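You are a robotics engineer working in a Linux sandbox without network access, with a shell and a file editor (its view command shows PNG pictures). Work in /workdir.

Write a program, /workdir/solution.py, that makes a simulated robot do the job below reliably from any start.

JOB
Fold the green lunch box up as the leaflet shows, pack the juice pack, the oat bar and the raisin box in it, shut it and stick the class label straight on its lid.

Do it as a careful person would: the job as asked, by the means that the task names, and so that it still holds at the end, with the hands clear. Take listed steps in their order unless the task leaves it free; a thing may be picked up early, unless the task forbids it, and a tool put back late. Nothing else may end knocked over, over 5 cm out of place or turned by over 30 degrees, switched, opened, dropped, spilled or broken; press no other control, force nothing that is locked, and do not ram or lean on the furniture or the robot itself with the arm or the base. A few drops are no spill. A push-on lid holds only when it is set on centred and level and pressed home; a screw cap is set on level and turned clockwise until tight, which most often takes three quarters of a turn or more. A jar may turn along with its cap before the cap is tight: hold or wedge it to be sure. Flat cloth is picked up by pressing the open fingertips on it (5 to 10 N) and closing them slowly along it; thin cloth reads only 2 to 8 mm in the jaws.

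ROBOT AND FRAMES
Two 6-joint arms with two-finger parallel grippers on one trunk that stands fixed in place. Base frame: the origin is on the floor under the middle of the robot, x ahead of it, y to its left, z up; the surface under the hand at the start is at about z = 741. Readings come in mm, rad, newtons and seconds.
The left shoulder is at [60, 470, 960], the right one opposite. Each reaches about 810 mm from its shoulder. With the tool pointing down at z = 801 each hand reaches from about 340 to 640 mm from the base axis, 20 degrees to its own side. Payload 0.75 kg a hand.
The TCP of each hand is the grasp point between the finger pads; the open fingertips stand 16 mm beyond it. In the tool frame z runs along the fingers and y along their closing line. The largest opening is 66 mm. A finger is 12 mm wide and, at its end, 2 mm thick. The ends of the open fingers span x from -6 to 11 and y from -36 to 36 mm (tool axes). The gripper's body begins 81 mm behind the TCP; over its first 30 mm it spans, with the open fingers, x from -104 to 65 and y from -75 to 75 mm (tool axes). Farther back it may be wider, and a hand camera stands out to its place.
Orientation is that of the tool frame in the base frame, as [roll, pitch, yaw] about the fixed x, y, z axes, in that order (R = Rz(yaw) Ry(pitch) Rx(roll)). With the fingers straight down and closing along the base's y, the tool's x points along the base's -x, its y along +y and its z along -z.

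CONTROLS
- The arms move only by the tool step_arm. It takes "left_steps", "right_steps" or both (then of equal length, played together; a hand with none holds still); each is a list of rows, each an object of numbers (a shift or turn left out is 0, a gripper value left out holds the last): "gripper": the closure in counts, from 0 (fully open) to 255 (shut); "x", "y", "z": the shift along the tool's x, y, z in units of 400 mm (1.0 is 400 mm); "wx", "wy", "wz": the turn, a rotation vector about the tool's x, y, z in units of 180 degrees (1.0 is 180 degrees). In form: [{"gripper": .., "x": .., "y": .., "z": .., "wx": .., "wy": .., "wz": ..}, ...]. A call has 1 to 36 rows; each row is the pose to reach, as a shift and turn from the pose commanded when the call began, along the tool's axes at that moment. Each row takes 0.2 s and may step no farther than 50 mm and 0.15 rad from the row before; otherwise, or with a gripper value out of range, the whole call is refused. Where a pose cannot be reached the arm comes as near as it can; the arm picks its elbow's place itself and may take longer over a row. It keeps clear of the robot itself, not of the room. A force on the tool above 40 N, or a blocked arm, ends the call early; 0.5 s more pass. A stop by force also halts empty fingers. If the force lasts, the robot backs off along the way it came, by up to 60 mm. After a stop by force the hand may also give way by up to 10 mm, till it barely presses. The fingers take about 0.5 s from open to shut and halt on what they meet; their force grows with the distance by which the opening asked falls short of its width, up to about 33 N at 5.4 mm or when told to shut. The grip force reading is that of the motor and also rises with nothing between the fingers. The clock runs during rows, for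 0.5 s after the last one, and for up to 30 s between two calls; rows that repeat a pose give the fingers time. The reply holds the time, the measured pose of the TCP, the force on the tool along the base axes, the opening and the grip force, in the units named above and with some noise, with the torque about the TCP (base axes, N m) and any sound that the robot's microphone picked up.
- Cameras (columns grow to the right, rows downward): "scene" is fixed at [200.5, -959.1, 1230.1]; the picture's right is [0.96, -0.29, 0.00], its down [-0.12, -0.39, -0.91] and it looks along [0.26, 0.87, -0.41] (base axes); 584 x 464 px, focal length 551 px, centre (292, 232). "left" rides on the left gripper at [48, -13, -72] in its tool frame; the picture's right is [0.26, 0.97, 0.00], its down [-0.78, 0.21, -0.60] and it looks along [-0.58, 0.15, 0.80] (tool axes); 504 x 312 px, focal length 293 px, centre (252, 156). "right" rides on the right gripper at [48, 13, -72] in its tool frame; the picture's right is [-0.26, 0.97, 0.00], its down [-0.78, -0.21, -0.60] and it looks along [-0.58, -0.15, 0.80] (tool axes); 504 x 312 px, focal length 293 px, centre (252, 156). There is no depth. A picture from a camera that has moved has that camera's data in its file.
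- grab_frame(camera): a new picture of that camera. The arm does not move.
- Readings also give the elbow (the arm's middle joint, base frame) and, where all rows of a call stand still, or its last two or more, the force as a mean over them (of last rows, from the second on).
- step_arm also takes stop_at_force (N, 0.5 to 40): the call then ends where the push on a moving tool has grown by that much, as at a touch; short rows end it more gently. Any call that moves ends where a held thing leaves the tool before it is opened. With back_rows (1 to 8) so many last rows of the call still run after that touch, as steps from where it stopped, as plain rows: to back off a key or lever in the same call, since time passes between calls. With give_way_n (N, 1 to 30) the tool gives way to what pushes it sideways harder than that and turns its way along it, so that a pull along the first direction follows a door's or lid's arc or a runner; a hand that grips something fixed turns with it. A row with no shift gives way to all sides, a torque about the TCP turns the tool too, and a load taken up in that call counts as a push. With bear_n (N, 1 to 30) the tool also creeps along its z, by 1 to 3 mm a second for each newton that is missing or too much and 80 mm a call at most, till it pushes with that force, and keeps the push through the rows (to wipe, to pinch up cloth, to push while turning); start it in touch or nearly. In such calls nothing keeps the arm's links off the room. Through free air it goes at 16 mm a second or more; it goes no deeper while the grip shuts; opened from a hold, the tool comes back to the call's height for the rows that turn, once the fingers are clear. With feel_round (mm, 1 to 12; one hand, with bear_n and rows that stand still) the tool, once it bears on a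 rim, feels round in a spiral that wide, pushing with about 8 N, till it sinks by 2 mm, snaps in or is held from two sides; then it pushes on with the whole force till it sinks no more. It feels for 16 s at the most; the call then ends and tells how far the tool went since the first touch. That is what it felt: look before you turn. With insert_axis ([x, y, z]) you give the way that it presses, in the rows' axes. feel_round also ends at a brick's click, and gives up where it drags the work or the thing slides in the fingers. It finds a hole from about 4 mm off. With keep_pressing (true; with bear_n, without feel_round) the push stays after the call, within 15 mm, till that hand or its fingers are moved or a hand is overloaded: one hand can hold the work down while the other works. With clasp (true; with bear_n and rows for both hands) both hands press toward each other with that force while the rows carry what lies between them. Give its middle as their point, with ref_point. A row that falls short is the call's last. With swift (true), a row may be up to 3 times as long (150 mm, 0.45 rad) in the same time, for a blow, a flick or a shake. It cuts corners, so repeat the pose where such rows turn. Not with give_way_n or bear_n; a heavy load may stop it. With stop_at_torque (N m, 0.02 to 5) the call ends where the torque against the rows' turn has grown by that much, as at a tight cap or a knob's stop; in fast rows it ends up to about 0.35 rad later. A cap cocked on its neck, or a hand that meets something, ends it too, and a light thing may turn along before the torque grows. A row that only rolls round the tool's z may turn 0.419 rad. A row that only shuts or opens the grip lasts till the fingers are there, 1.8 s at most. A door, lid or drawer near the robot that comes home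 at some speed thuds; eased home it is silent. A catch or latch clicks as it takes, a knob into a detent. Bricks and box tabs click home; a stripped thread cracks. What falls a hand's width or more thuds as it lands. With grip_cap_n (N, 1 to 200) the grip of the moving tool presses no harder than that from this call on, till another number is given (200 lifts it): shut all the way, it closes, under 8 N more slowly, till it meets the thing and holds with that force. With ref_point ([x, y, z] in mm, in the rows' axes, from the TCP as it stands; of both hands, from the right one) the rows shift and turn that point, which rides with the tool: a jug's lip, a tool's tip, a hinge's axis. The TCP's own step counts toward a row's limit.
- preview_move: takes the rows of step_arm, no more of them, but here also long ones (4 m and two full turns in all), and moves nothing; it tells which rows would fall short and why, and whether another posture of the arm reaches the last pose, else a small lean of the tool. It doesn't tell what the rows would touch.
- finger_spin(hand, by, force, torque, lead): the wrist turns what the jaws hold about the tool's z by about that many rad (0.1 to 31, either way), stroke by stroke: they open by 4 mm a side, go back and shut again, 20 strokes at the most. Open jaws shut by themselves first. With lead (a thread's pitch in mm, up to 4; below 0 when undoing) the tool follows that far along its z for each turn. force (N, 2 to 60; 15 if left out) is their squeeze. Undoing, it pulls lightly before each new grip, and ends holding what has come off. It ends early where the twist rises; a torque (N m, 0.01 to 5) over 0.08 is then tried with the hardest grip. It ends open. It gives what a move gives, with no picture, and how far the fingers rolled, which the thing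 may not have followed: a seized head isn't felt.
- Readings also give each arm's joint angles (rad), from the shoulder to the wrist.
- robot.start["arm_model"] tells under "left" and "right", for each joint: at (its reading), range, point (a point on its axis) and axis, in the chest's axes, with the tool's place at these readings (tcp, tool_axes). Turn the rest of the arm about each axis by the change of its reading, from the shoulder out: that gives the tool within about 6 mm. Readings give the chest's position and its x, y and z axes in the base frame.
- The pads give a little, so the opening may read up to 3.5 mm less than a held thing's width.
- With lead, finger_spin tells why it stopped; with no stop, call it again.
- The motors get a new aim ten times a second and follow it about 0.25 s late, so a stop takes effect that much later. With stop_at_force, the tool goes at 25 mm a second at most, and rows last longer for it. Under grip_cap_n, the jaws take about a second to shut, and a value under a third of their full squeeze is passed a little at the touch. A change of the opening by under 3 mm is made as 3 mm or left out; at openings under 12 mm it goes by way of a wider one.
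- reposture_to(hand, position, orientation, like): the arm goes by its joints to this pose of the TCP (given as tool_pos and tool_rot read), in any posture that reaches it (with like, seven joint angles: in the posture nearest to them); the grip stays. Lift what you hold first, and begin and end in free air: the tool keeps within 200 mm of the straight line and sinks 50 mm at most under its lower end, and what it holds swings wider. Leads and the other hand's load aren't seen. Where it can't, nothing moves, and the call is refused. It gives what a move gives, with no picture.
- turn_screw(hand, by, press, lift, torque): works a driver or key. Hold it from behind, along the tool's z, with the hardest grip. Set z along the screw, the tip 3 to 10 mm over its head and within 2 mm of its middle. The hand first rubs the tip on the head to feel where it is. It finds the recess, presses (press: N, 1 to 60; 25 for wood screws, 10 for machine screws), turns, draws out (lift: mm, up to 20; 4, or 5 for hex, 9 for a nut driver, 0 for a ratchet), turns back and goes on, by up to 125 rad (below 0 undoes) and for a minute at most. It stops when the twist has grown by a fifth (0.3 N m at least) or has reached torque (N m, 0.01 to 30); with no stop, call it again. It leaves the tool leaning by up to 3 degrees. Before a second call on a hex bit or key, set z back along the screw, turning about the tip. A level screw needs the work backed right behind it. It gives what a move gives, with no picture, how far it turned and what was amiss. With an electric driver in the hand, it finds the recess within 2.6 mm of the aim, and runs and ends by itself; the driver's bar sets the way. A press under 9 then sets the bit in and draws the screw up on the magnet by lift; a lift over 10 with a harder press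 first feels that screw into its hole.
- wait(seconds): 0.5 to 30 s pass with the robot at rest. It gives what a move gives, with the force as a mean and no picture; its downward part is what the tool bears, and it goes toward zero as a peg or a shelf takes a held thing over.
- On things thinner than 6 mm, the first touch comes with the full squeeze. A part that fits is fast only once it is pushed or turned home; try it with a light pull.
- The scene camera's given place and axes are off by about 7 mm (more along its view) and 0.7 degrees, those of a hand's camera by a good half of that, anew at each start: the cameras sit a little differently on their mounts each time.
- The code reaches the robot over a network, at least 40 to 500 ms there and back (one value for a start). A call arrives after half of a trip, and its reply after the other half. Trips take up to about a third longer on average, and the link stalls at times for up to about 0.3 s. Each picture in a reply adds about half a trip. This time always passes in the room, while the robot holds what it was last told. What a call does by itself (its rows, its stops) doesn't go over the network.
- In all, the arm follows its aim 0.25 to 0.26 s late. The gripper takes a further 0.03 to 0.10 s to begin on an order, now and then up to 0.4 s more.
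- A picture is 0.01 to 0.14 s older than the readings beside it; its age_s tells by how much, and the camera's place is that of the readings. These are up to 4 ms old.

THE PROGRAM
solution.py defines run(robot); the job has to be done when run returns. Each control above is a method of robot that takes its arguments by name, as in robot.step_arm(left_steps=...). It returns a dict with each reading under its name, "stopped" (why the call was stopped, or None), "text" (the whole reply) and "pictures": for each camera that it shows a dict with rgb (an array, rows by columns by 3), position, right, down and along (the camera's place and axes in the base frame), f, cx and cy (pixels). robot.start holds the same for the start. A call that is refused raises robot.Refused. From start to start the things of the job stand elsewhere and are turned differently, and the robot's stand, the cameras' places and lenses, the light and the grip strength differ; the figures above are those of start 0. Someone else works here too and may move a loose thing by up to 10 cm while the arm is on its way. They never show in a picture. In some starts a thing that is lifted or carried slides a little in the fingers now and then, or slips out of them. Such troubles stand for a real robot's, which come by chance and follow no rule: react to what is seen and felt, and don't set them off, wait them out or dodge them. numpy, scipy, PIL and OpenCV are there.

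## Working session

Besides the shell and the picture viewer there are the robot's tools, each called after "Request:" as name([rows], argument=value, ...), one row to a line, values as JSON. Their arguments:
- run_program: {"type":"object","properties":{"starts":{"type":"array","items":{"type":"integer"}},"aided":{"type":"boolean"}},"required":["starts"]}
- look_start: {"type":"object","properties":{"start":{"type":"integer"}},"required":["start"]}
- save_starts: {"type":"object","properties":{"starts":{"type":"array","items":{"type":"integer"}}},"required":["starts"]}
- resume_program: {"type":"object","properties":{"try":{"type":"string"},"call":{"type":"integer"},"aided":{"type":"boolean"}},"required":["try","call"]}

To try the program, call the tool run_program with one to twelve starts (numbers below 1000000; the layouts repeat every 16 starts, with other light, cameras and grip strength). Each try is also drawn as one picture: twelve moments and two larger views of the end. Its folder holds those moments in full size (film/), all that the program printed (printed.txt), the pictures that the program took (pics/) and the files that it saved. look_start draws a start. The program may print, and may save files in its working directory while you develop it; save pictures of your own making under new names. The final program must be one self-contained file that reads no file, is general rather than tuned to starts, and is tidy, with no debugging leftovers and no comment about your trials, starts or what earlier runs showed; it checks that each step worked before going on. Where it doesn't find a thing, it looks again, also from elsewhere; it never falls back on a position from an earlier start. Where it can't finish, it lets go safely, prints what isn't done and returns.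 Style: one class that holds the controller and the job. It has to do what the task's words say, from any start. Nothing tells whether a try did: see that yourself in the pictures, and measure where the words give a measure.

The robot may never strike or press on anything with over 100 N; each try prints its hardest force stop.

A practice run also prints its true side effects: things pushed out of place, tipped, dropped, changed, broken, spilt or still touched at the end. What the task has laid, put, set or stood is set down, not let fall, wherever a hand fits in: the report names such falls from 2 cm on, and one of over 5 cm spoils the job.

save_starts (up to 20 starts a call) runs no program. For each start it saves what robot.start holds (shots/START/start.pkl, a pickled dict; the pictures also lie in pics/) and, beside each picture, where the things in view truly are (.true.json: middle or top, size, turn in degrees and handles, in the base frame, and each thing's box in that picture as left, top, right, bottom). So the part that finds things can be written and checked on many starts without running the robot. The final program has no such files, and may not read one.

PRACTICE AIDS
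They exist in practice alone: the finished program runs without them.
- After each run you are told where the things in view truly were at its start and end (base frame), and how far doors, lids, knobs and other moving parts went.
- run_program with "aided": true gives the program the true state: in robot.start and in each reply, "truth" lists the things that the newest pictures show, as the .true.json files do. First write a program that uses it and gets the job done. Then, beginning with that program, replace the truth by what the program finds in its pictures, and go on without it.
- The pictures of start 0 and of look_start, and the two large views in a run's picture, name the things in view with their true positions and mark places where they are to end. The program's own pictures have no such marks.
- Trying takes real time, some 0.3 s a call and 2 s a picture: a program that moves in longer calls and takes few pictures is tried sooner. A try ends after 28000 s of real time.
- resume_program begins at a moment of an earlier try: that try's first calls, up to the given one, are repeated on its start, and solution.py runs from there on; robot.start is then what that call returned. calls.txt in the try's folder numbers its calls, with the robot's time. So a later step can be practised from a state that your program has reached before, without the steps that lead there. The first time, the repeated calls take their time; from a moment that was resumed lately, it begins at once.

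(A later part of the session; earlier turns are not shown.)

```bash
cd /workdir && python3 - <<'E'
import sys; sys.path.insert(0,'dev')
from ed import *
drop('find_box')
put('50','''
    def find(self, view, name, near, reach):
        """Notes where the view shows a thing, if it does. Less of it need show where it is known to be."""
        likeness, pose = self.glimpse(view, name, near, reach)
        known = name in self.things and norm((self.things[name].pose - pose)[:2, 3]) < 8
        if likeness < (0.4 if known else 0.62):
            return False
        if name in FOOD:
            self.things[name] = SimpleNamespace(body=block(FOOD[name]), pose=shift(-FOOD[name][2] / 2 * Z) @ pose)
        else:
            self.things[name] = SimpleNamespace(body=solid(np.vstack([FEEDER, LABEL])), pose=pose)
        return True

    def under(self, pose):
        """The place on the table under a pose."""
        return np.r_[pose[:2, 3], self.state[TABLE]]

    def seek(self, name):
        """Looks for a thing with a hand camera: where it was, where a picture hints at it, and then farther and farther round."""
        places = [self.under(self.things.pop(name).pose)] if name in self.things else []
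        places.append(self.under(self.glimpse(self.snap('scene'), name, self.middle, 550)[1]))
        round_about = [self.middle + (*polar(radius, a), 0) for radius, step in ((220, 60), (400, 24)) for a in range(0, 360, step)]
        places += sorted((place for place in round_about if self.gap(self.room_bodies(FOOD), place[None] + 70 * Z) > 20),
                         key=lambda place: norm(place - places[0]))
        tried = []
        while places and len(tried) < 30:
            place = places.pop(0)
            tried.append(place)
            with contextlib.suppress(Setback):
                view = self.look(place + 40 * Z, Z, 290, hand=self.nearest_hand(place))
                if self.find(view, name, place, 70):
                    return
                likeness, pose = self.glimpse(view, name, place, 300)
                if likeness > 0.4 and norm(tried - self.under(pose), axis=1).min() > 50:
                    places.insert(0, self.under(pose))
        raise Setback(f'the {name} is not to be seen')

    def find_box(self, views):
        """Tries the box at every turn on the largest green patch of the first view."""
        for blob in self.blobs(views[0], views[0].vote > 0, self.state[TABLE])[:1]:
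            self.loosen(slide=60, bend=0)
            guesses = []
            for yaw in range(0, 360, 40):
                self.state = self.search(views, self.placed((*blob.place[:2], yaw)), 200, np.arange(-15, 16, 10))
                guesses.append(self.fit(views, self.state, (8, 5, 2.5), self.panels)[0])
            self.state = self.placed(max(guesses, key=lambda guess: self.likeness(views, guess))[PLACE])
        return self.observe(views)

    def survey(self):
        """Finds all things, and takes the table to be the area that they span."""
        self.wake()
        view = self.snap('scene')
        self.find_box([view])
        self.find_leaflet(view)
        for hand in HANDS:
            self.park(hand)
        view = self.snap('scene')
        self.find_box([view])
        self.find_leaflet(view)
        self.middle = self.state[:3].copy()
        self.seek('feeder')
        for name in FOOD:
            self.find(view, name, self.middle, 550)
        self.workers = [hand for hand in HANDS if norm(self.middle - SHOULDER[hand]) < 830]
        for hand in self.workers:
            self.calibrate(hand)
        self.find_leaflet(view)
        self.middle = self.state[:3].copy()
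        for name in PRINTS:
            self.seek(name)
        self.widen_table(np.vstack([apply(pose, body.corners) for body, pose in self.room_bodies()[1:] + self.box_bodies()[:1]]))

    def calibrate(self, hand):
        """Looks at the blank from many postures, which shows the arm's joint offsets."""
        home, seen = bearing(SHOULDER[hand] - self.state[:3]), 0
        for spot, side, rise, distance, roll in (((0, 50), 0, 65, 330, 0), ((-120, 0), 70, 45, 200, -1.2), ((-90, 140), 160, 65, 180, -2.6),
                                                 ((110, 110), 0, 80, 170, -2.6), ((130, -50), -90, 45, 180, 0), ((-110, -80), -70, 45, 170, 1.4),
                                                 ((120, 60), 90, 70, 170, 2.6), ((-120, 70), 0, 50, 170, 1.2)):
            toward = vec(cos(home + side) * cos(rise), sin(home + side) * cos(rise), sin(rise))
            with contextlib.suppress(Setback):
                view = self.look(apply(self.footing(), vec(*spot, 0)), toward, distance, hand=hand, roll=roll)
                seen += self.observe([view], scales=(8, 5, 2.5, 1, 1)) or self.find_box([self.snap('scene'), view])
        if seen < 4:
            raise Setback('the blank cannot be made out')
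''')
rep('''                self.find_box()
''','''                self.find_box([self.snap('scene')])
''')
rep('''def choices(**options):''','''def block(size):
    return solid(corners(*np.outer(size, (-0.5, 0.5))))


def choices(**options):''')
rep("body = solid(corners(*np.outer(size, (-0.5, 0.5))))","body = block(size)")
rep('''        cells = corners(range(29), range(29), range(36))
        places = state[PLACE] + (cells - (14, 14, 0)) * (20, 20, 10)
        moves = standing(places, state[TABLE]) @ inv(self.footing())
        leeway = np.minimum(distance(moves, thinned(self.cloud(self.box_bodies()), 18)),
                            self.overlap(moves @ self.footing(), self.panels['floor'].body.corners) + 30)
        here = (cells == (14, 14, 0)).all(1)
''','''        span, turns = (40, 1) if 'lid' in self.done else (14, 36)
        cells = corners(range(2 * span + 1), range(2 * span + 1), range(turns))
        places = state[PLACE] + (cells - (span, span, 0)) * (20, 20, 10)
        moves = standing(places, state[TABLE]) @ inv(self.footing())
        leeway = np.minimum(distance(moves, thinned(self.cloud(self.box_bodies()), 18)),
                            self.overlap(moves @ self.footing(), self.panels['floor'].body.corners) + 30)
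        here = (cells == (span, span, 0)).all(1)
''')
E
cat dev/mock.py
```

```text
# mock.py start... : runs solution.py's test on a kinematic stand-in (no physics, predictions are believed)
import sys,os,pickle,glob,json,time
D='/tmp/mock'+sys.argv[1]; os.makedirs(D,exist_ok=True); os.chdir(D)
def one(i):
    G={}; exec(compile(open(os.environ.get('SOL','/workdir/solution.py')).read(),'/workdir/solution.py','exec'),G); globals().update({k:v for k,v in G.items() if k not in('print','__builtins__')})
    J=G['LunchBoxJob']; T={}
    for f in glob.glob(f'/workdir/shots/{i}/pics/*.true.json'):
        for t in json.load(open(f))['things']: T[t['name']]=t
    TAB=[(-7,135),(31,279),(54,147),(14,157),(-1,120),(55,105),(12,164),(12,133),(52,226),(14,145),(54,136),(4,115),(15,194),(0,219),(-13,119),(12,211)]
    b0=[t for f in glob.glob(f'/workdir/shots/{i%16}/pics/*.true.json') for t in json.load(open(f))['things'] if t['name']=='green lunch box'][0]; b1=T['green lunch box']
    BENCH=shift(vec(*b1['centre'])-1.5*Z)@turn(Z,TAB[i%16][0]+b1['yaw']-b0['yaw'])@shift(-TAB[i%16][1]*X); G['BENCH']=BENCH
    class R:
        class Refused(Exception): pass
        def __init__(s):
            s.start=pickle.load(open(f'/workdir/shots/{i}/start.pkl','rb')); s.start['truth']=list(T.values()); s.L=dict(s.start,text='t:',truth=[]); j=J(s); s.cmd=j.command; s.q=j.aim; s.pics=0
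        def put(s,h):
            P=s.cmd[h]; s.L=dict(s.L,**{h+'_tool_pos':list(P[:3,3]),h+'_tool_rot':list(Rotation.from_matrix(P[:3,:3]).as_euler('xyz')),h+'_joint angles':np.insert(s.q[h]*JOINT_SIGN[h],2,0)}); return s.L
        def goto(s,h,P,near):
            s.cmd[h]=P; q=min((J.inverse(h,[P],b)[0] for b in(1,-1)),key=lambda q:norm(q-near)); s.q[h]=q-J.lag(q,0)
        def reposture_to(s,hand,position,orientation,like):
            P=shift(position);P[:3,:3]=Rotation.from_euler('xyz',orientation).as_matrix(); s.goto(hand,P,np.delete(like,2)*JOINT_SIGN[hand]); return s.put(hand)
        def step_arm(s,**k):
            for h in HANDS:
                B=s.cmd[h]
                for r in k.get(h+'_steps',[]):
                    P=B@shift(400*vec(r['x'],r['y'],r['z']))@turn(180*vec(r['wx'],r['wy'],r['wz']))
                    if max(norm(P[:3,3]-s.cmd[h][:3,3])/50,norm(turn_between(P,s.cmd[h]))/8.59)>1+2*k.get('swift',0): raise s.Refused('row too long')
                    s.goto(h,P,s.q[h]); s.L['t']=round(s.L['t']+.2,1); s.L['text']='heard: click' if s.doing.startswith('lock') else 't:'; s.L[h+'_gripper_width']=max(8 if s.doing.startswith('lock') else next((v[0][0] for n,v in FOOD.items() if n in s.doing),s.min_w),66*(1-r['gripper']/255))
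                s.put(h)
                p=apply(inv(BENCH),apply(J.links(h,s.q[h])[-1],TIP))
                if s.doing.startswith('feel') and p[2]<0 and p[0]>0 and p[1]>-640: s.L[h+'_joint angles']=np.insert(J.inverse(h,[shift(-p[2]*Z)@J.links(h,s.q[h])[-1]],1)[0]*JOINT_SIGN[h],2,0)
            return s.L
        min_w=2.2; doing=''
        def wait(s,**k): return s.L
        def grab_frame(s,camera): s.pics+=1; return dict(pictures=s.start['pictures'])
    def observe(s,views,*a,**k):
        s.quality=(1,1)
        if s.table is None: b=T['green lunch box']; s.state[:3]=vec(*b['centre'])-1.5*Z; s.state[YAW]=b['yaw']; s.got=1
        return True
    TH=pickle.load(open(f'/workdir/shots/{i}/things.pkl','rb'))
    def P(t): return shift(vec(*t['centre']))@turn(Z,t['yaw'])
    TH.update({n:(corners(*np.outer(FOOD[n][0],(-.5,.5))),P(T[n])) for n in FOOD},feeder=(np.vstack([FEEDER,LABEL]),P(T['class label'])))
    seek=J.seek
    def seek2(s,n): s.had=dict(getattr(s,'had',{}),**s.things); seek(s,n)
    J.seek=seek2
    def give(s,n):
        if s.table is None: s.things[n]=SimpleNamespace(body=solid(TH[n][0],14),pose=TH[n][1])
        elif n not in s.things: s.things[n]=getattr(s,'had',{}).get(n) or SimpleNamespace(body=solid(TH[n][0],14),pose=TH[n][1])
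        s.had=dict(getattr(s,'had',{}),**s.things); return True
    J.find_leaflet=lambda s,v:give(s,'leaflet'); J.find_label=lambda s,*a:give(s,'feeder'); J.find_food=lambda s,v,n,*a:give(s,n)
    J.observe=observe; prep=J.prepare; cache={}
    J.prepare=lambda s,c,p: cache.get(c) or cache.setdefault(c,prep(s,c,p))
    r=R(); G['MOCK']=r
    if G['CKPT']:
        d=pickle.loads(zlib.decompress(base64.b85decode(G['CKPT']))); r.cmd=d['command']; r.q=d['aim']
        for h in HANDS: r.put(h)
        r.start=dict(r.L)
    t=time.time(); G['run'](r); o=open('out.txt').read().split('\n')
    print('START',i,'cpu',round(time.time()-t),'pics',r.pics); print('\n'.join(l for l in o if os.environ.get('V') or not l.startswith(('obs','  mv','  !'))))
for i in sys.argv[1:]: one(int(i))
```

```bash
cd /workdir && python3 - <<'E'
import sys; sys.path.insert(0,'dev')
from ed import *
rep("scales=(8, 5, 2.5, 1, 1)) or self.find_box([self.snap('scene'), view])","scales=(8, 5, 2.5, 1, 1)) or not seen and self.find_box([view, self.snap('scene')])")
s=open('dev/mock.py').read()
s=s.replace("v[0][0] for n,v","v[0] for n,v").replace("FOOD[n][0]","FOOD[n]")
s=s.replace("J.find_label=lambda s,*a:give(s,'feeder'); J.find_food=lambda s,v,n,*a:give(s,n)","J.find=lambda s,v,n,*a:give(s,n); J.glimpse=lambda s,v,n,*a:(1,s.had[n].pose if n in s.had else TH[n][1]); J.find_box=lambda s,v:s.observe(v)")
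open('dev/mock.py','w').write(s)
E
python3 dev/build.py <<'E'
def test(j):
    j.cheat=True; j.watch=('lock','shut'); j.run()
E
time dev/mall.sh 1 5 11 13; cut -c1-120 /tmp/mo_11.txt | grep -v "^  =" | tail -50
```

```text
1:39/9/0 5:32/4/0 11:47/7/3 13:43/6/3 
START 11 cpu 65 pics 282
DO 56 t89 feel table r 20 0 @377 -28 -81 r544/-135
DO 62 t94 feel table r 20 0 @377 -28 -81 r544/-135
DO 67 t99 feel table r 0 0 @377 -28 -81 r544/-135
DO 72 t104 feel table r 0 0 @377 -28 -81 r544/-135
DO 80 t115 take raisin box r 0 0 180 @377 -28 -81 r544/-135
DO 85 t124 set raisin box aside r [ 452 -620] @377 -28 -81 r544/-135
DO 92 t137 take juice pack r 14 0 180 @377 -28 -81 r544/-135
DO 97 t145 set juice pack aside r [ 588 -582] @377 -28 -81 r544/-135
DO 104 t157 take oat bar r 14 0 0 @377 -28 -81 r544/-135
DO 109 t164 set oat bar aside r [ 457 -511] @377 -28 -81 r544/-135
DO 113 t171 lift right front ear r 45 0 1 @377 -28 -81 r544/-135
DO 131 t183 fold front r 65 60 1 @377 -28 -81 r544/-135
DO 144 t196 drag box r 0 90 @377 -28 -81 r544/-135
DO 153 t206 fold front r 147 62 35 0 -1 @397 -228 -81 r415/-117
DO 166 t219 lift left back ear r 52 0 -1 @397 -228 -81 r415/-117
DO 184 t230 slide box r [87 87] 28 0 1 @397 -228 -81 r415/-117
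DO 196 t247 fold back r 145 35 -1 @497 -368 -11 r449/-24
DO 211 t270 fold left front ear r 142 10 1 @497 -368 -11 r449/-24
DO 224 t290 fold left back ear r 110 45 -1 @497 -368 -11 r449/-24
DO 237 t305 fold left outer r 53 -10 -1 @497 -368 -11 r449/-24
DO 250 t325 fold right front ear r 142 10 -1 @497 -368 -11 r449/-24
DO 264 t342 slide box r [87 87] 28 0 1 @497 -368 -11 r449/-24
DO 276 t356 fold left outer r 94 -6 0 1 @377 -308 89 r356/62
DO 289 t372 fold right back ear r 130 45 -1 @377 -308 89 r356/62
DO 302 t391 fold right outer r 53 0 1 @377 -308 89 r356/62
DO 315 t404 slide box r [87 87] 28 0 1 @377 -308 89 r356/62
DO 327 t416 fold right outer r 94 6 0 -1 @437 -308 129 r410/106
DO 340 t429 lock right wall r 22 -1 @437 -308 129 r410/106
DO 407 t469 slide box r [89 89] 28 0 1 @437 -308 129 r410/106
DO 419 t478 lock left wall r 22 1 @417 -308 119 r392/95
DO 495 t528 take juice pack r 0 0 180 @417 -308 119 r392/95
DO 501 t540 pack juice pack r 51 @417 -308 119 r392/95
DO 512 t549 take raisin box r 0 0 0 @417 -308 119 r392/95
DO 517 t558 pack raisin box r -51 @417 -308 119 r392/95
DO 528 t571 take oat bar r 0 0 180 @417 -308 119 r392/95
DO 533 t584 pack oat bar r -2 @417 -308 119 r392/95
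DO 542 t593 fold left wing r 118 15 1 @417 -308 119 r392/95
DO 555 t609 fold right wing r 118 15 -1 @417 -308 119 r392/95
DO 568 t625 slide box r [89 89] 28 0 -1 @417 -308 119 r392/95
DO 580 t637 fold left wing r 142 48 1 @437 -388 -161 r386/-173
DO 593 t652 fold right wing r 146 60 1 @437 -388 -161 r386/-173
DO 606 t667 fold flap r 100 -10 0 1 @437 -388 -161 r386/-173
DO 619 t681 shut lid r 0 0 1 @437 -388 -161 r386/-173
DO 672 t709 drag box r 28 225 @437 -388 -161 r386/-173
DO 683 t735 take label l 38 @437 132 -161 r506/-119
DO 696 t753 stick label on l 28 0 @437 132 -161 r506/-119
DO 711 t766 press label down l 0 0 @437 132 -161 r506/-119
== MARK end 728 t 776.2 cpu 64

real	1m58.004s
user	3m20.497s
sys	0m9.531s
```

```bash
cd /workdir && (nohup dev/mall.sh 0 2 3 4 6 7 8 9 10 12 14 15 18 34 21 22 23 40 26 42 27 44 45 30 46 31 > /tmp/mall.txt 2>&1 &) ; for s in 2 4; do grep -E "^DO|^obs.*\|.*=" runs/095_start$s/out.txt | grep -B1 "^obs" | grep -v "^--" | sed 's/ @.*//' | cut -c1-150 | head -50; done
```

```text
DO 55 t102 lift front l 50 -40 0 1
obs13 70 sl ok 151/171 mv 5 -0 fr:4 | d[-5.8  4.4  0.5] -0.3 t0 fr=9
DO 83 t142 lift front l 50 -40 0 1
obs17 94 sl ok 148/155 mv 11 -1 fr:35 | d[-7.   3.   0.7] 0.7 t0 fr=33 lfe=1
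obs18 99 sl ok 163/178 mv 0 0  | d[-6.9  2.8  0.7] 0.5 t0 fr=33 lfe=1
DO 95 t160 fold front l 147 38 35 0 1
obs19 107 sl ok 150/169 mv 3 1  | d[-7.1  2.9  0.7] 0.6 t0 fr=88 lfe=-14 rfe=-14
DO 108 t190 lift right back ear l 50 -78 -12 1
obs21 123 sl ok 177/184 mv 6 2  | d[-6.7  3.4  0.7] -0.0 t0 fr=88 rbe=28
obs22 127 sl ok 185/198 mv 1 -0  | d[-5.7  3.6  0.4] 0.1 t0 fr=88 rbe=28
DO 124 t216 fold back l 145 35 -1
obs23 135 sl ok 151/176 mv 10 6 ba:80 | d[-4.   5.9  1. ] 0.1 t0 fr=88 ba=82 rbe=9 rw=-12
DO 136 t254 slide box l [87 87] 28 0 1
obs25 147 sl ok 177/181 mv 1 -0  | d[5.  5.9 0.9] 0.1 t0 lfe=-11
obs26 150 sl ok 184/191 mv 2 -0  | d[3.6 5.3 0.8] 0.3 t0 lfe=-11
DO 159 t306 fold left back ear l 130 43 1
obs29 170 sl ok 134/152 mv 3 1 ba:80 | d[2.9 6.5 0.8] 0.5 t0 ba=82 lfe=68 rfe=-14
obs30 174 sl ok 169/175 mv 1 0  | d[3.2 5.8 0.8] 0.2 t0 ba=82
DO 183 t372 fold right back ear l 130 43 -1
obs33 194 sl ok 211/225 mv 4 -2 rbe:74 | d[5.5 5.8 0.9] 0.4 t0 rfe=68 rbe=76 ro=0
obs34 198 sl ok 188/191 mv 2 0  | d[4.  5.7 0.9] 0.3 t0 rbe=76 ro=0 rt=1
DO 195 t402 fold right outer l 53 0 -1
obs35 206 sl ok 175/181 mv 5 2 fr:84 ba:78 rfe:70 | d[4.4 4.6 0.9] 0.8 t0 ro=24 rt=1
obs36 210 sl ok 209/213 mv 0 -0  | d[4.1 4.6 0.9] 0.9 t0 rfe=71 ro=24 rt=1
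DO 207 t432 fold right outer l 94 6 0 -1
obs37 218 sl ok 209/220 mv 4 -0 fr:80 ba:75 | d[4.5 5.5 1. ] 0.2 t0 rfe=85
DO 219 t466 slide box l [80 87] 28 0 -1
obs39 230 sl ok 164/169 mv 3 -0 fr:85 | d[3.9 4.5 0.9] 0.4 t0 lfe=68
obs40 233 sl ok 139/144 mv 0 0  | d[4.1 4.6 1. ] 0.2 t0 lo=0 lt=1
DO 230 t485 fold left outer l 53 0 1
obs41 241 sl ok 153/161 mv 2 -1  | d[4.3 4.9 1. ] 0.8 t0 ba=75 lbe=76 lo=24 lt=1
obs42 245 sl ok 141/147 mv 0 0  | d[3.9 5.1 1. ] 0.7 t0 ba=75
DO 242 t519 slide box l [85 87] 28 0 1
obs43 253 sl ok 155/160 mv 2 0 lo:22 | d[2.1 6.2 1. ] 0.3 t0 lid=0
obs44 256 sl ok 193/206 mv 2 0 rw:-10 | d[1.2 4.9 1.1] 0.2 t0 lfe=72 lbe=76
DO 253 t539 fold left outer l 94 -6 0 1
obs45 264 sl ok 148/166 mv 2 0 fr:82 | d[1.6 6.1 1.2] 0.1 t0 fr=80 lfe=84 lbe=77 lo=52 rfe=84
obs46 268 sl ok 132/145 mv 0 -0 lbe:76 | d[1.9 6.4 1.2] 0.4 t0 rfe=84
DO 265 t566 lock left wall l 22 1
obs47 335 sl ok 81/83 mv 18 0 ba:86 | d[2.2 6.8 1.2] 0.9 t0 lt=86 li=93 rw=-12
obs48 339 sl ok 136/142 mv 0 0 rbe:81 | d[2.5 6.5 1.2] 0.9 t0 rfe=84 rbe=83 rw=-12
DO 336 t681 lock right wall l 22 -1
obs49 408 sl ok 107/128 mv 14 -1 rw:-13 | d[2.5 6.1 1.2] 1.0 t0 lo=90 lt=86 rt=84 ri=95
DO 412 t822 take juice pack l 0 12 180
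obs50 421 sl ok 67/68 mv 0 0  | d[2.5 5.8 1.2] 0.9 t0 lo=90 lt=86
DO 417 t843 pack juice pack l 51
obs51 426 sl ok 82/99 mv 6 1  | d[2.3 6.6 1.2] 0.6 t0 lt=86
DO 444 t900 take raisin box l 0 0 0
obs52 453 sl ok 58/59 mv 0 -0  | d[2.2 6.5 1.2] 0.6 t0 lt=86
DO 449 t924 pack raisin box l -51
DO 101 t185 lift front r 50 -40 0 -1
obs25 117 sl ok 161/170 mv 0 -0  | d[-3.5  0.1  3.8] 0.2 t0 fr=29
DO 125 t259 fold front r 140 38 35 0 -1
obs28 137 sr ok 114/135 mv 2 -0  | d[-4.1 -5.2  3.6] 0.5 t0 lfe=-1
DO 138 t288 lift right back ear r 40 -78 0 1
obs31 154 sr ok 194/206 mv 0 0 fr:81 | d[-4.4 -0.9  3.8] 0.4 t0 fr=84
DO 151 t307 lift right back ear r 40 -78 0 1
obs32 161 sr ok 169/182 mv 6 0 fr:81 rbe:23 | d[-4.2 -0.4  3.8] 1.0 t0 fr=84
DO 162 t321 lift right back ear r 40 -78 0 1
obs34 174 sr ok 169/181 mv 6 1 fr:80 rbe:30 | d[-4.1 -1.1  3.8] 0.3 t0 fr=84
DO 175 t345 fold back r 142 42 1
obs36 187 sr ok 177/204 mv 4 0 fr:80 ba:79 | d[-4.2 -2.4  3.8] 0.1 t0 fr=84 rbe=7 rw=-5
DO 188 t385 fold left front ear l 142 -5 -1
obs38 200 sl ok 171/184 mv 2 -2 ba:77 | d[-5.  -0.9  3.7] 0.9 t0 fr=82 lfe=84
obs39 205 sr ok 141/146 mv 2 0 rbe:10 | d[-4.2 -2.1  3.5] 0.7 t0 fr=82 lfe=84 rbe=7 rw=-5
DO 201 t422 fold right front ear r 142 10 -1
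obs40 213 sr ok 153/165 mv 5 3  | d[-3.  -2.7  3.5] 0.1 t0 lfe=84 rbe=7 rw=-5
obs41 217 sr ok 131/139 mv 1 -0  | d[-4.2 -2.8  3.3] 0.3 t0 rbe=7 rw=-5
DO 214 t461 slide box r [82 87] 28 0 -1
obs42 225 sr ok 83/94 mv 2 0 ba:74 | d[ 1.2 -4.3  3.3] -0.0 t0 fr=85 rw=-5
obs43 228 sr ok 76/78 mv 1 -0  | d[ 0.8 -4.6  3.3] 0.5 t0 lfe=84 rw=-5
DO 225 t484 fold left back ear r 130 43 1
obs44 236 sr ok 90/106 mv 7 2 ba:79 lbe:71 | d[-2.2 -4.9  3.3] -0.1 t0 fr=85 lfe=68 lbe=76 rw=-5
obs45 240 sr ok 78/85 mv 3 -0 lfe:64 | d[ 0.5 -5.3  3.3] -0.0 t0 lfe=68 lo=0 rbe=7 rw=-5
DO 237 t514 fold left outer r 53 0 1
obs46 248 sr ok 74/78 mv 9 5 ba:77 lo:25 | d[ 1.7 -5.9  3.3] 0.4 t0 lfe=74 lbe=76 lt=1 rbe=7 rw=-5
obs47 252 sr ok 109/112 mv 1 -0 lfe:72 | d[ 1.7 -4.9  3.4] 0.7 t0 lfe=74 lbe=76 lt=1 rbe=7 rw=-5
DO 249 t544 fold left outer r 94 -6 0 1
obs48 260 sr ok 87/94 mv 4 -0 fr:80 ba:73 | d[ 0.5 -4.7  3.4] 1.1 t0 lfe=84 rbe=7 rw=-5
obs49 264 sr ok 69/70 mv 1 -0  | d[ 1.6 -4.3  3.4] 1.2 t0 rfe=84 rbe=7 rw=-5
DO 261 t579 slide box r [80 87] 28 0 1
obs50 272 sr ok 89/90 mv 1 -1 fr:84 | d[ 2.6 -7.   3.4] 1.1 t0 lbe=76 lo=50 rfe=84 rw=-5
obs51 275 sr ok 124/129 mv 1 0 rfe:82 | d[ 2.3 -5.7  3.3] 0.8 t0 lbe=76 rw=-5
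DO 272 t597 fold right back ear r 130 43 -1
obs52 283 sr ok 74/87 mv 2 -2 ba:78 rbe:83 | d[ 1.7 -6.4  3.3] 0.7 t0 ba=80 rfe=68 rbe=76 ro=0 rt=1 rw=-5
obs53 287 sr ok 69/70 mv 0 0  | d[ 1.8 -6.1  3.3] 0.7 t0 ba=80 ro=0 rt=1 rw=-5
DO 284 t626 fold right outer r 53 0 -1
obs54 295 sr FAIL 4/53 mv 0 0  | d[ -1.4 -46.3  39.3] 12.7 t42 fr=80 ba=70 lbe=76 lo=46 ro=21 rt=1 rw=-5
obs55 297 sr FAIL 18/125 mv 0 0  | d[ -7.9 -54.   50.3] 0.7 t61 lbe=76 lo=46 rt=1 rw=-5
obs56 300 sr FAIL 12/145 mv 0 0  | d[ -7.9 -54.   50.3] 0.7 t61 lbe=76 lo=46
obs57 303 s FAIL 11/50 mv 0 0  | d[-18.2 106.5  50.3] -169.0 t61 lbe=76 lo=46 rw=-5
obs58 303 s FAIL 15/47 mv 0 0  | d[-388.4   46.5   50.3] -171.0 t61 lbe=76 lo=46 rw=-5
obs59 303 s FAIL 4/23 mv 0 0  | d[-345.3  222.6   50.3] 85.0 t61 lbe=76 lo=46 rw=-5
obs60 305 sr FAIL 18/120 mv 0 0  | d[ -7.9 -54.   50.3] 0.7 t61 lo=46 rt=1 rw=-5
obs61 308 sr FAIL 16/191 mv 0 0  | d[ -7.9 -54.   50.3] 0.7 t61 lbe=76 lo=46
obs62 318 sr FAIL 34/215 mv 0 0  | d[ -7.9 -54.   50.3] 0.7 t61 lo=46 rt=1
obs63 320 sr FAIL 16/108 mv 0 0  | d[ -7.9 -54.   50.3] 0.7 t61 lo=46 rt=1 rw=-5
obs64 323 sr FAIL 20/140 mv 0 0  | d[ -7.9 -54.   50.3] 0.7 t61 lbe=76 lo=46
obs65 326 s FAIL 13/49 mv 0 0  | d[-36.  108.5  50.3] -165.0 t61 lbe=76 lo=46 rw=-5
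obs66 326 s FAIL 4/33 mv 0 0  | d[ 393.7 -111.6   50.3] 1.0 t61 lbe=76 lo=46 rw=-5
```

```bash
cd /workdir && python3 - <<'E'
import sys; sys.path.insert(0,'dev')
from ed import *
rep('''    'feeder': [(48, -8, 58, (80, 80, 85)), (30, -40, 40, WHITE), (30, 20.5, 40, (90, 185, 100))],
}
''','''    'feeder': [(48, -8, 58, (80, 80, 85)), (30, -40, 40, WHITE), (30, 20.5, 40, (90, 185, 100))],
    'label': [(40, -48, 48, (70, 140, 80)), (30, -40, 40, WHITE), (30, 20.5, 40, (90, 185, 100))],
}
HEIGHTS = {**{name: size[2] for name, size in FOOD.items()}, 'feeder': -FEEDER[0, 2], 'label': LID_TOP}
''')
rep("HEADER = corners((-30, 30), (17, 40), (0,))\n","")
rep("top = shift(near + Z * (FOOD[name][2] if name in FOOD else -FEEDER[0, 2]))","top = shift(near + HEIGHTS[name] * Z)")
rep('''        for name in PRINTS:
            self.seek(name)''','''        for name in [*FOOD, 'feeder']:
            self.seek(name)''')
rep("from types import","from functools import partial\nfrom types import")
rep("from scipy.optimize import least_squares\n","")
rep('''                state = max(guesses, key=lambda guess: self.likeness(views, guess))
''','''                state = max(guesses, key=lambda guess: self.likeness(views, guess) - 3 * abs((guess - self.state) @ change))
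''')
rep('''        self.loosen(slide)
        views = [self.snap('scene'), self.snap(self.hand)]''','''        self.loosen(slide, 3.0)
        views = [self.snap('scene'), self.snap(self.hand)]''')
rep('''            self.put_down(name, legs)
            self.packed[name] = x
            self.review()
''','''            self.put_down(name, legs, self.footing() @ shift(vec(x, 46 - size[1] / 2, size[2] / 2)))
            self.recheck(name)
            self.review()
            self.count_in(name)
''')
rep('''            self.put_down(name, legs)
            self.things[name] = SimpleNamespace(body=body, pose=pose)
''','''            self.put_down(name, legs, pose)
''')
put('70','''
    def put_down(self, name, legs, pose):
        if not self.holds(name):
            raise Slipped(f'the {name} has left the fingers')
        self.move(legs['enter'], stride=12, dwell=1)
        self.move(legs['leave'][:1], stride=OPEN, dwell=3, grip_cap_n=FULL_GRIP)
        self.load, self.things[name] = [], SimpleNamespace(body=block(FOOD[name]), pose=pose)
        self.move(legs['leave'], stride=15)

    def count_in(self, name):
        """Counts a piece of food as packed if it was last seen inside the box."""
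        x, y, _ = apply(inv(self.footing()), self.things[name].pose[:3, 3])
        if abs(x) < 85 and abs(y) < 45:
            self.packed[name] = x
            del self.things[name]
        return name in self.packed

    def pack(self, name):
        self.seek(name)
        ways = itertools.product(HANDS, (19, 15, 24))
        if not self.count_in(name) and not self.carry([(self.taking(name, *way), self.laying(name, *way)) for way in ways]):
            self.set_aside(name)
''')
put('90','''
    def label_skew(self):
        """Looks by how many degrees the label lies askew on the lid; None if it is not there."""
        view = self.look(apply(self.footing(), LID_TOP * Z), Z, 240)
        likeness, pose = self.glimpse(view, 'label', self.state[:3], 70)
        self.quality = likeness
        return wrap(bearing(pose[:, 0]) - self.state[YAW], 90) if likeness > 0.6 else None
''')
put('10','''
    def call(self, control, **arguments):
        try:
            self.reply = getattr(self.robot, control)(**arguments)
        except self.robot.Refused as refusal:
            raise Setback(str(refusal)) from None
        self.clicks += sum(line.count('click') for line in self.reply['text'].splitlines() if line.startswith('heard'))

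    def reposture(self, hand, q):
        pose = self.forward(hand, q)
        self.call('reposture_to', hand=hand, position=pose[:3, 3].tolist(), like=np.insert(q * JOINT_SIGN[hand], 2, 0).tolist(),
                  orientation=Rotation.from_matrix(pose[:3, :3]).as_euler('xyz').tolist())
        self.command[hand], self.aim[hand] = pose, self.read_joints(hand)
        self.adrift.discard(hand)

    def wait(self, seconds):
        self.call('wait', seconds=seconds)
''')
drop('note')
rep("self.note(self.robot.step_arm(**{hand + '_steps': rows}, **options))","self.call('step_arm', **{hand + '_steps': rows}, **options)")
put('95','''
    def steps(self):
        """The parts of the job: what each is, a test whether it is done, and what takes it further."""
        yield 'finding the things', lambda: self.table is not None, self.survey
        yield 'folding the box', lambda: self.done >= set(SIDES), self.fold
        for name in FOOD:
            yield f'packing the {name}', partial(self.packed.__contains__, name), partial(self.pack, name)
        yield 'shutting the lid', lambda: 'lid' in self.done, lambda: self.perform(*self.lid_strokes())
        yield 'sticking the label on', lambda: 'label' in self.done, self.label
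        yield 'pressing the label down', lambda: 'pressing' in self.done, lambda: self.perform(self.smoothing())

    def fold(self):
        if 'room' not in self.done and norm((self.middle - SHOULDER[self.nearest_hand(self.middle)])[:2]) > 500:
            self.make_room()
        self.perform(*self.tray_strokes())

    def open_steps(self):
        return [(what, advance) for what, is_done, advance in self.steps() if not is_done()]

    def is_stuck(self):
        return self.setbacks > 15 or any(count > 8 for name, count in self.tries.items() if not name.endswith(('box', 'table')))

    def run(self):
        while self.open_steps() and not self.is_stuck():
            what, advance = self.open_steps()[0]
            try:
                advance()
            except Setback as setback:
                print(f'Setback in {what}: {setback}')
                self.setbacks += 1
                with contextlib.suppress(Setback):
                    self.recover()
        with contextlib.suppress(Setback):
            self.park(self.hand)
        for what, _ in self.open_steps():
            print('Not done:', what)
''')
rep("        self.tries = Counter()\n","        self.tries, self.setbacks = Counter(), 0\n")
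s=open('dev/harness.py').read()
s=s.replace("    watch=()\n","""    watch=(); caps=dict(lift=5,fold=3,lock=0,shut=1,pack=2,set=2,take=4,stick=1)
    def is_stuck(s):
        return s.setbacks>3 or any(c>s.caps.get(n.split()[0],99) for n,c in s.tries.items() if not (n.split()[0] in('lock','shut') and n.split()[2] in s.done))
""",1)
s=s.replace("def print(*a): builtins.print(*a,file=_out,flush=True)","def print(*a): builtins.print(*[x[:150] if isinstance(x,str) and x.startswith('Setback') else x for x in a],file=_out,flush=True)")
s=s.replace("""            if not ok or norm(D[:2,3])>5 or abs(wrap(bearing(D[:,0]),180))>4:
                print('find%d'%(len(s.finds)-1),view.n,name,reach,""","""            if not ok or s.lk<.75 or norm(D[:2,3])>15 or abs(wrap(bearing(D[:,0]),180))>4:
                print('find%d'%(len(s.finds)-1),view.n,name,reach,'%.2f'%s.lk,""")
s=s.replace("    def why(","    def glimpse(s,*a):\n        r=super().glimpse(*a); s.lk=r[0]; return r\n    lk=1\n    def why(")
open('dev/harness.py','w').write(s)
E
python3 dev/build.py <<'E'
def test(j):
    j.watch=('lock','shut'); j.run()
    if 'label' in j.done: print('skew',j.label_skew(),j.quality); j.items()
E
sleep 420; cat /tmp/mall.txt; python3 dev/mock.py 5 | tail -14 | cut -c1-150
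```

```text
  = 464 t473 w66.0 p0 box -39 61 -130 0
DO 464 t477 fold right wing l 142 48 -1 @384 470 91 r324/91
  = 477 t489 w66.0 p0 box -39 61 -130 0
DO 477 t492 slide box l [89 89] 28 0 1 @384 470 91 r324/91
DO 489 t506 fold flap l 100 -10 30 1 @384 470 141 r324/141
  = 502 t516 w66.0 p0 box 21 69 -180 0
DO 502 t520 shut lid l 0 0 1 @384 470 141 r324/141
  = 547 t535 w41.0 p0 box 21 69 -180 0
DO 550 t545 take label l 38 @384 470 141 r324/141
DO 557 t560 stick label on l 28 0 @384 470 141 r324/141
DO 572 t573 press label down l 0 0 @384 470 141 r324/141
test:2086 label_skew:1891 glimpse:2055 <lambda>:50 KeyError('label')
== MARK end 592 t 589.0 cpu 27
```

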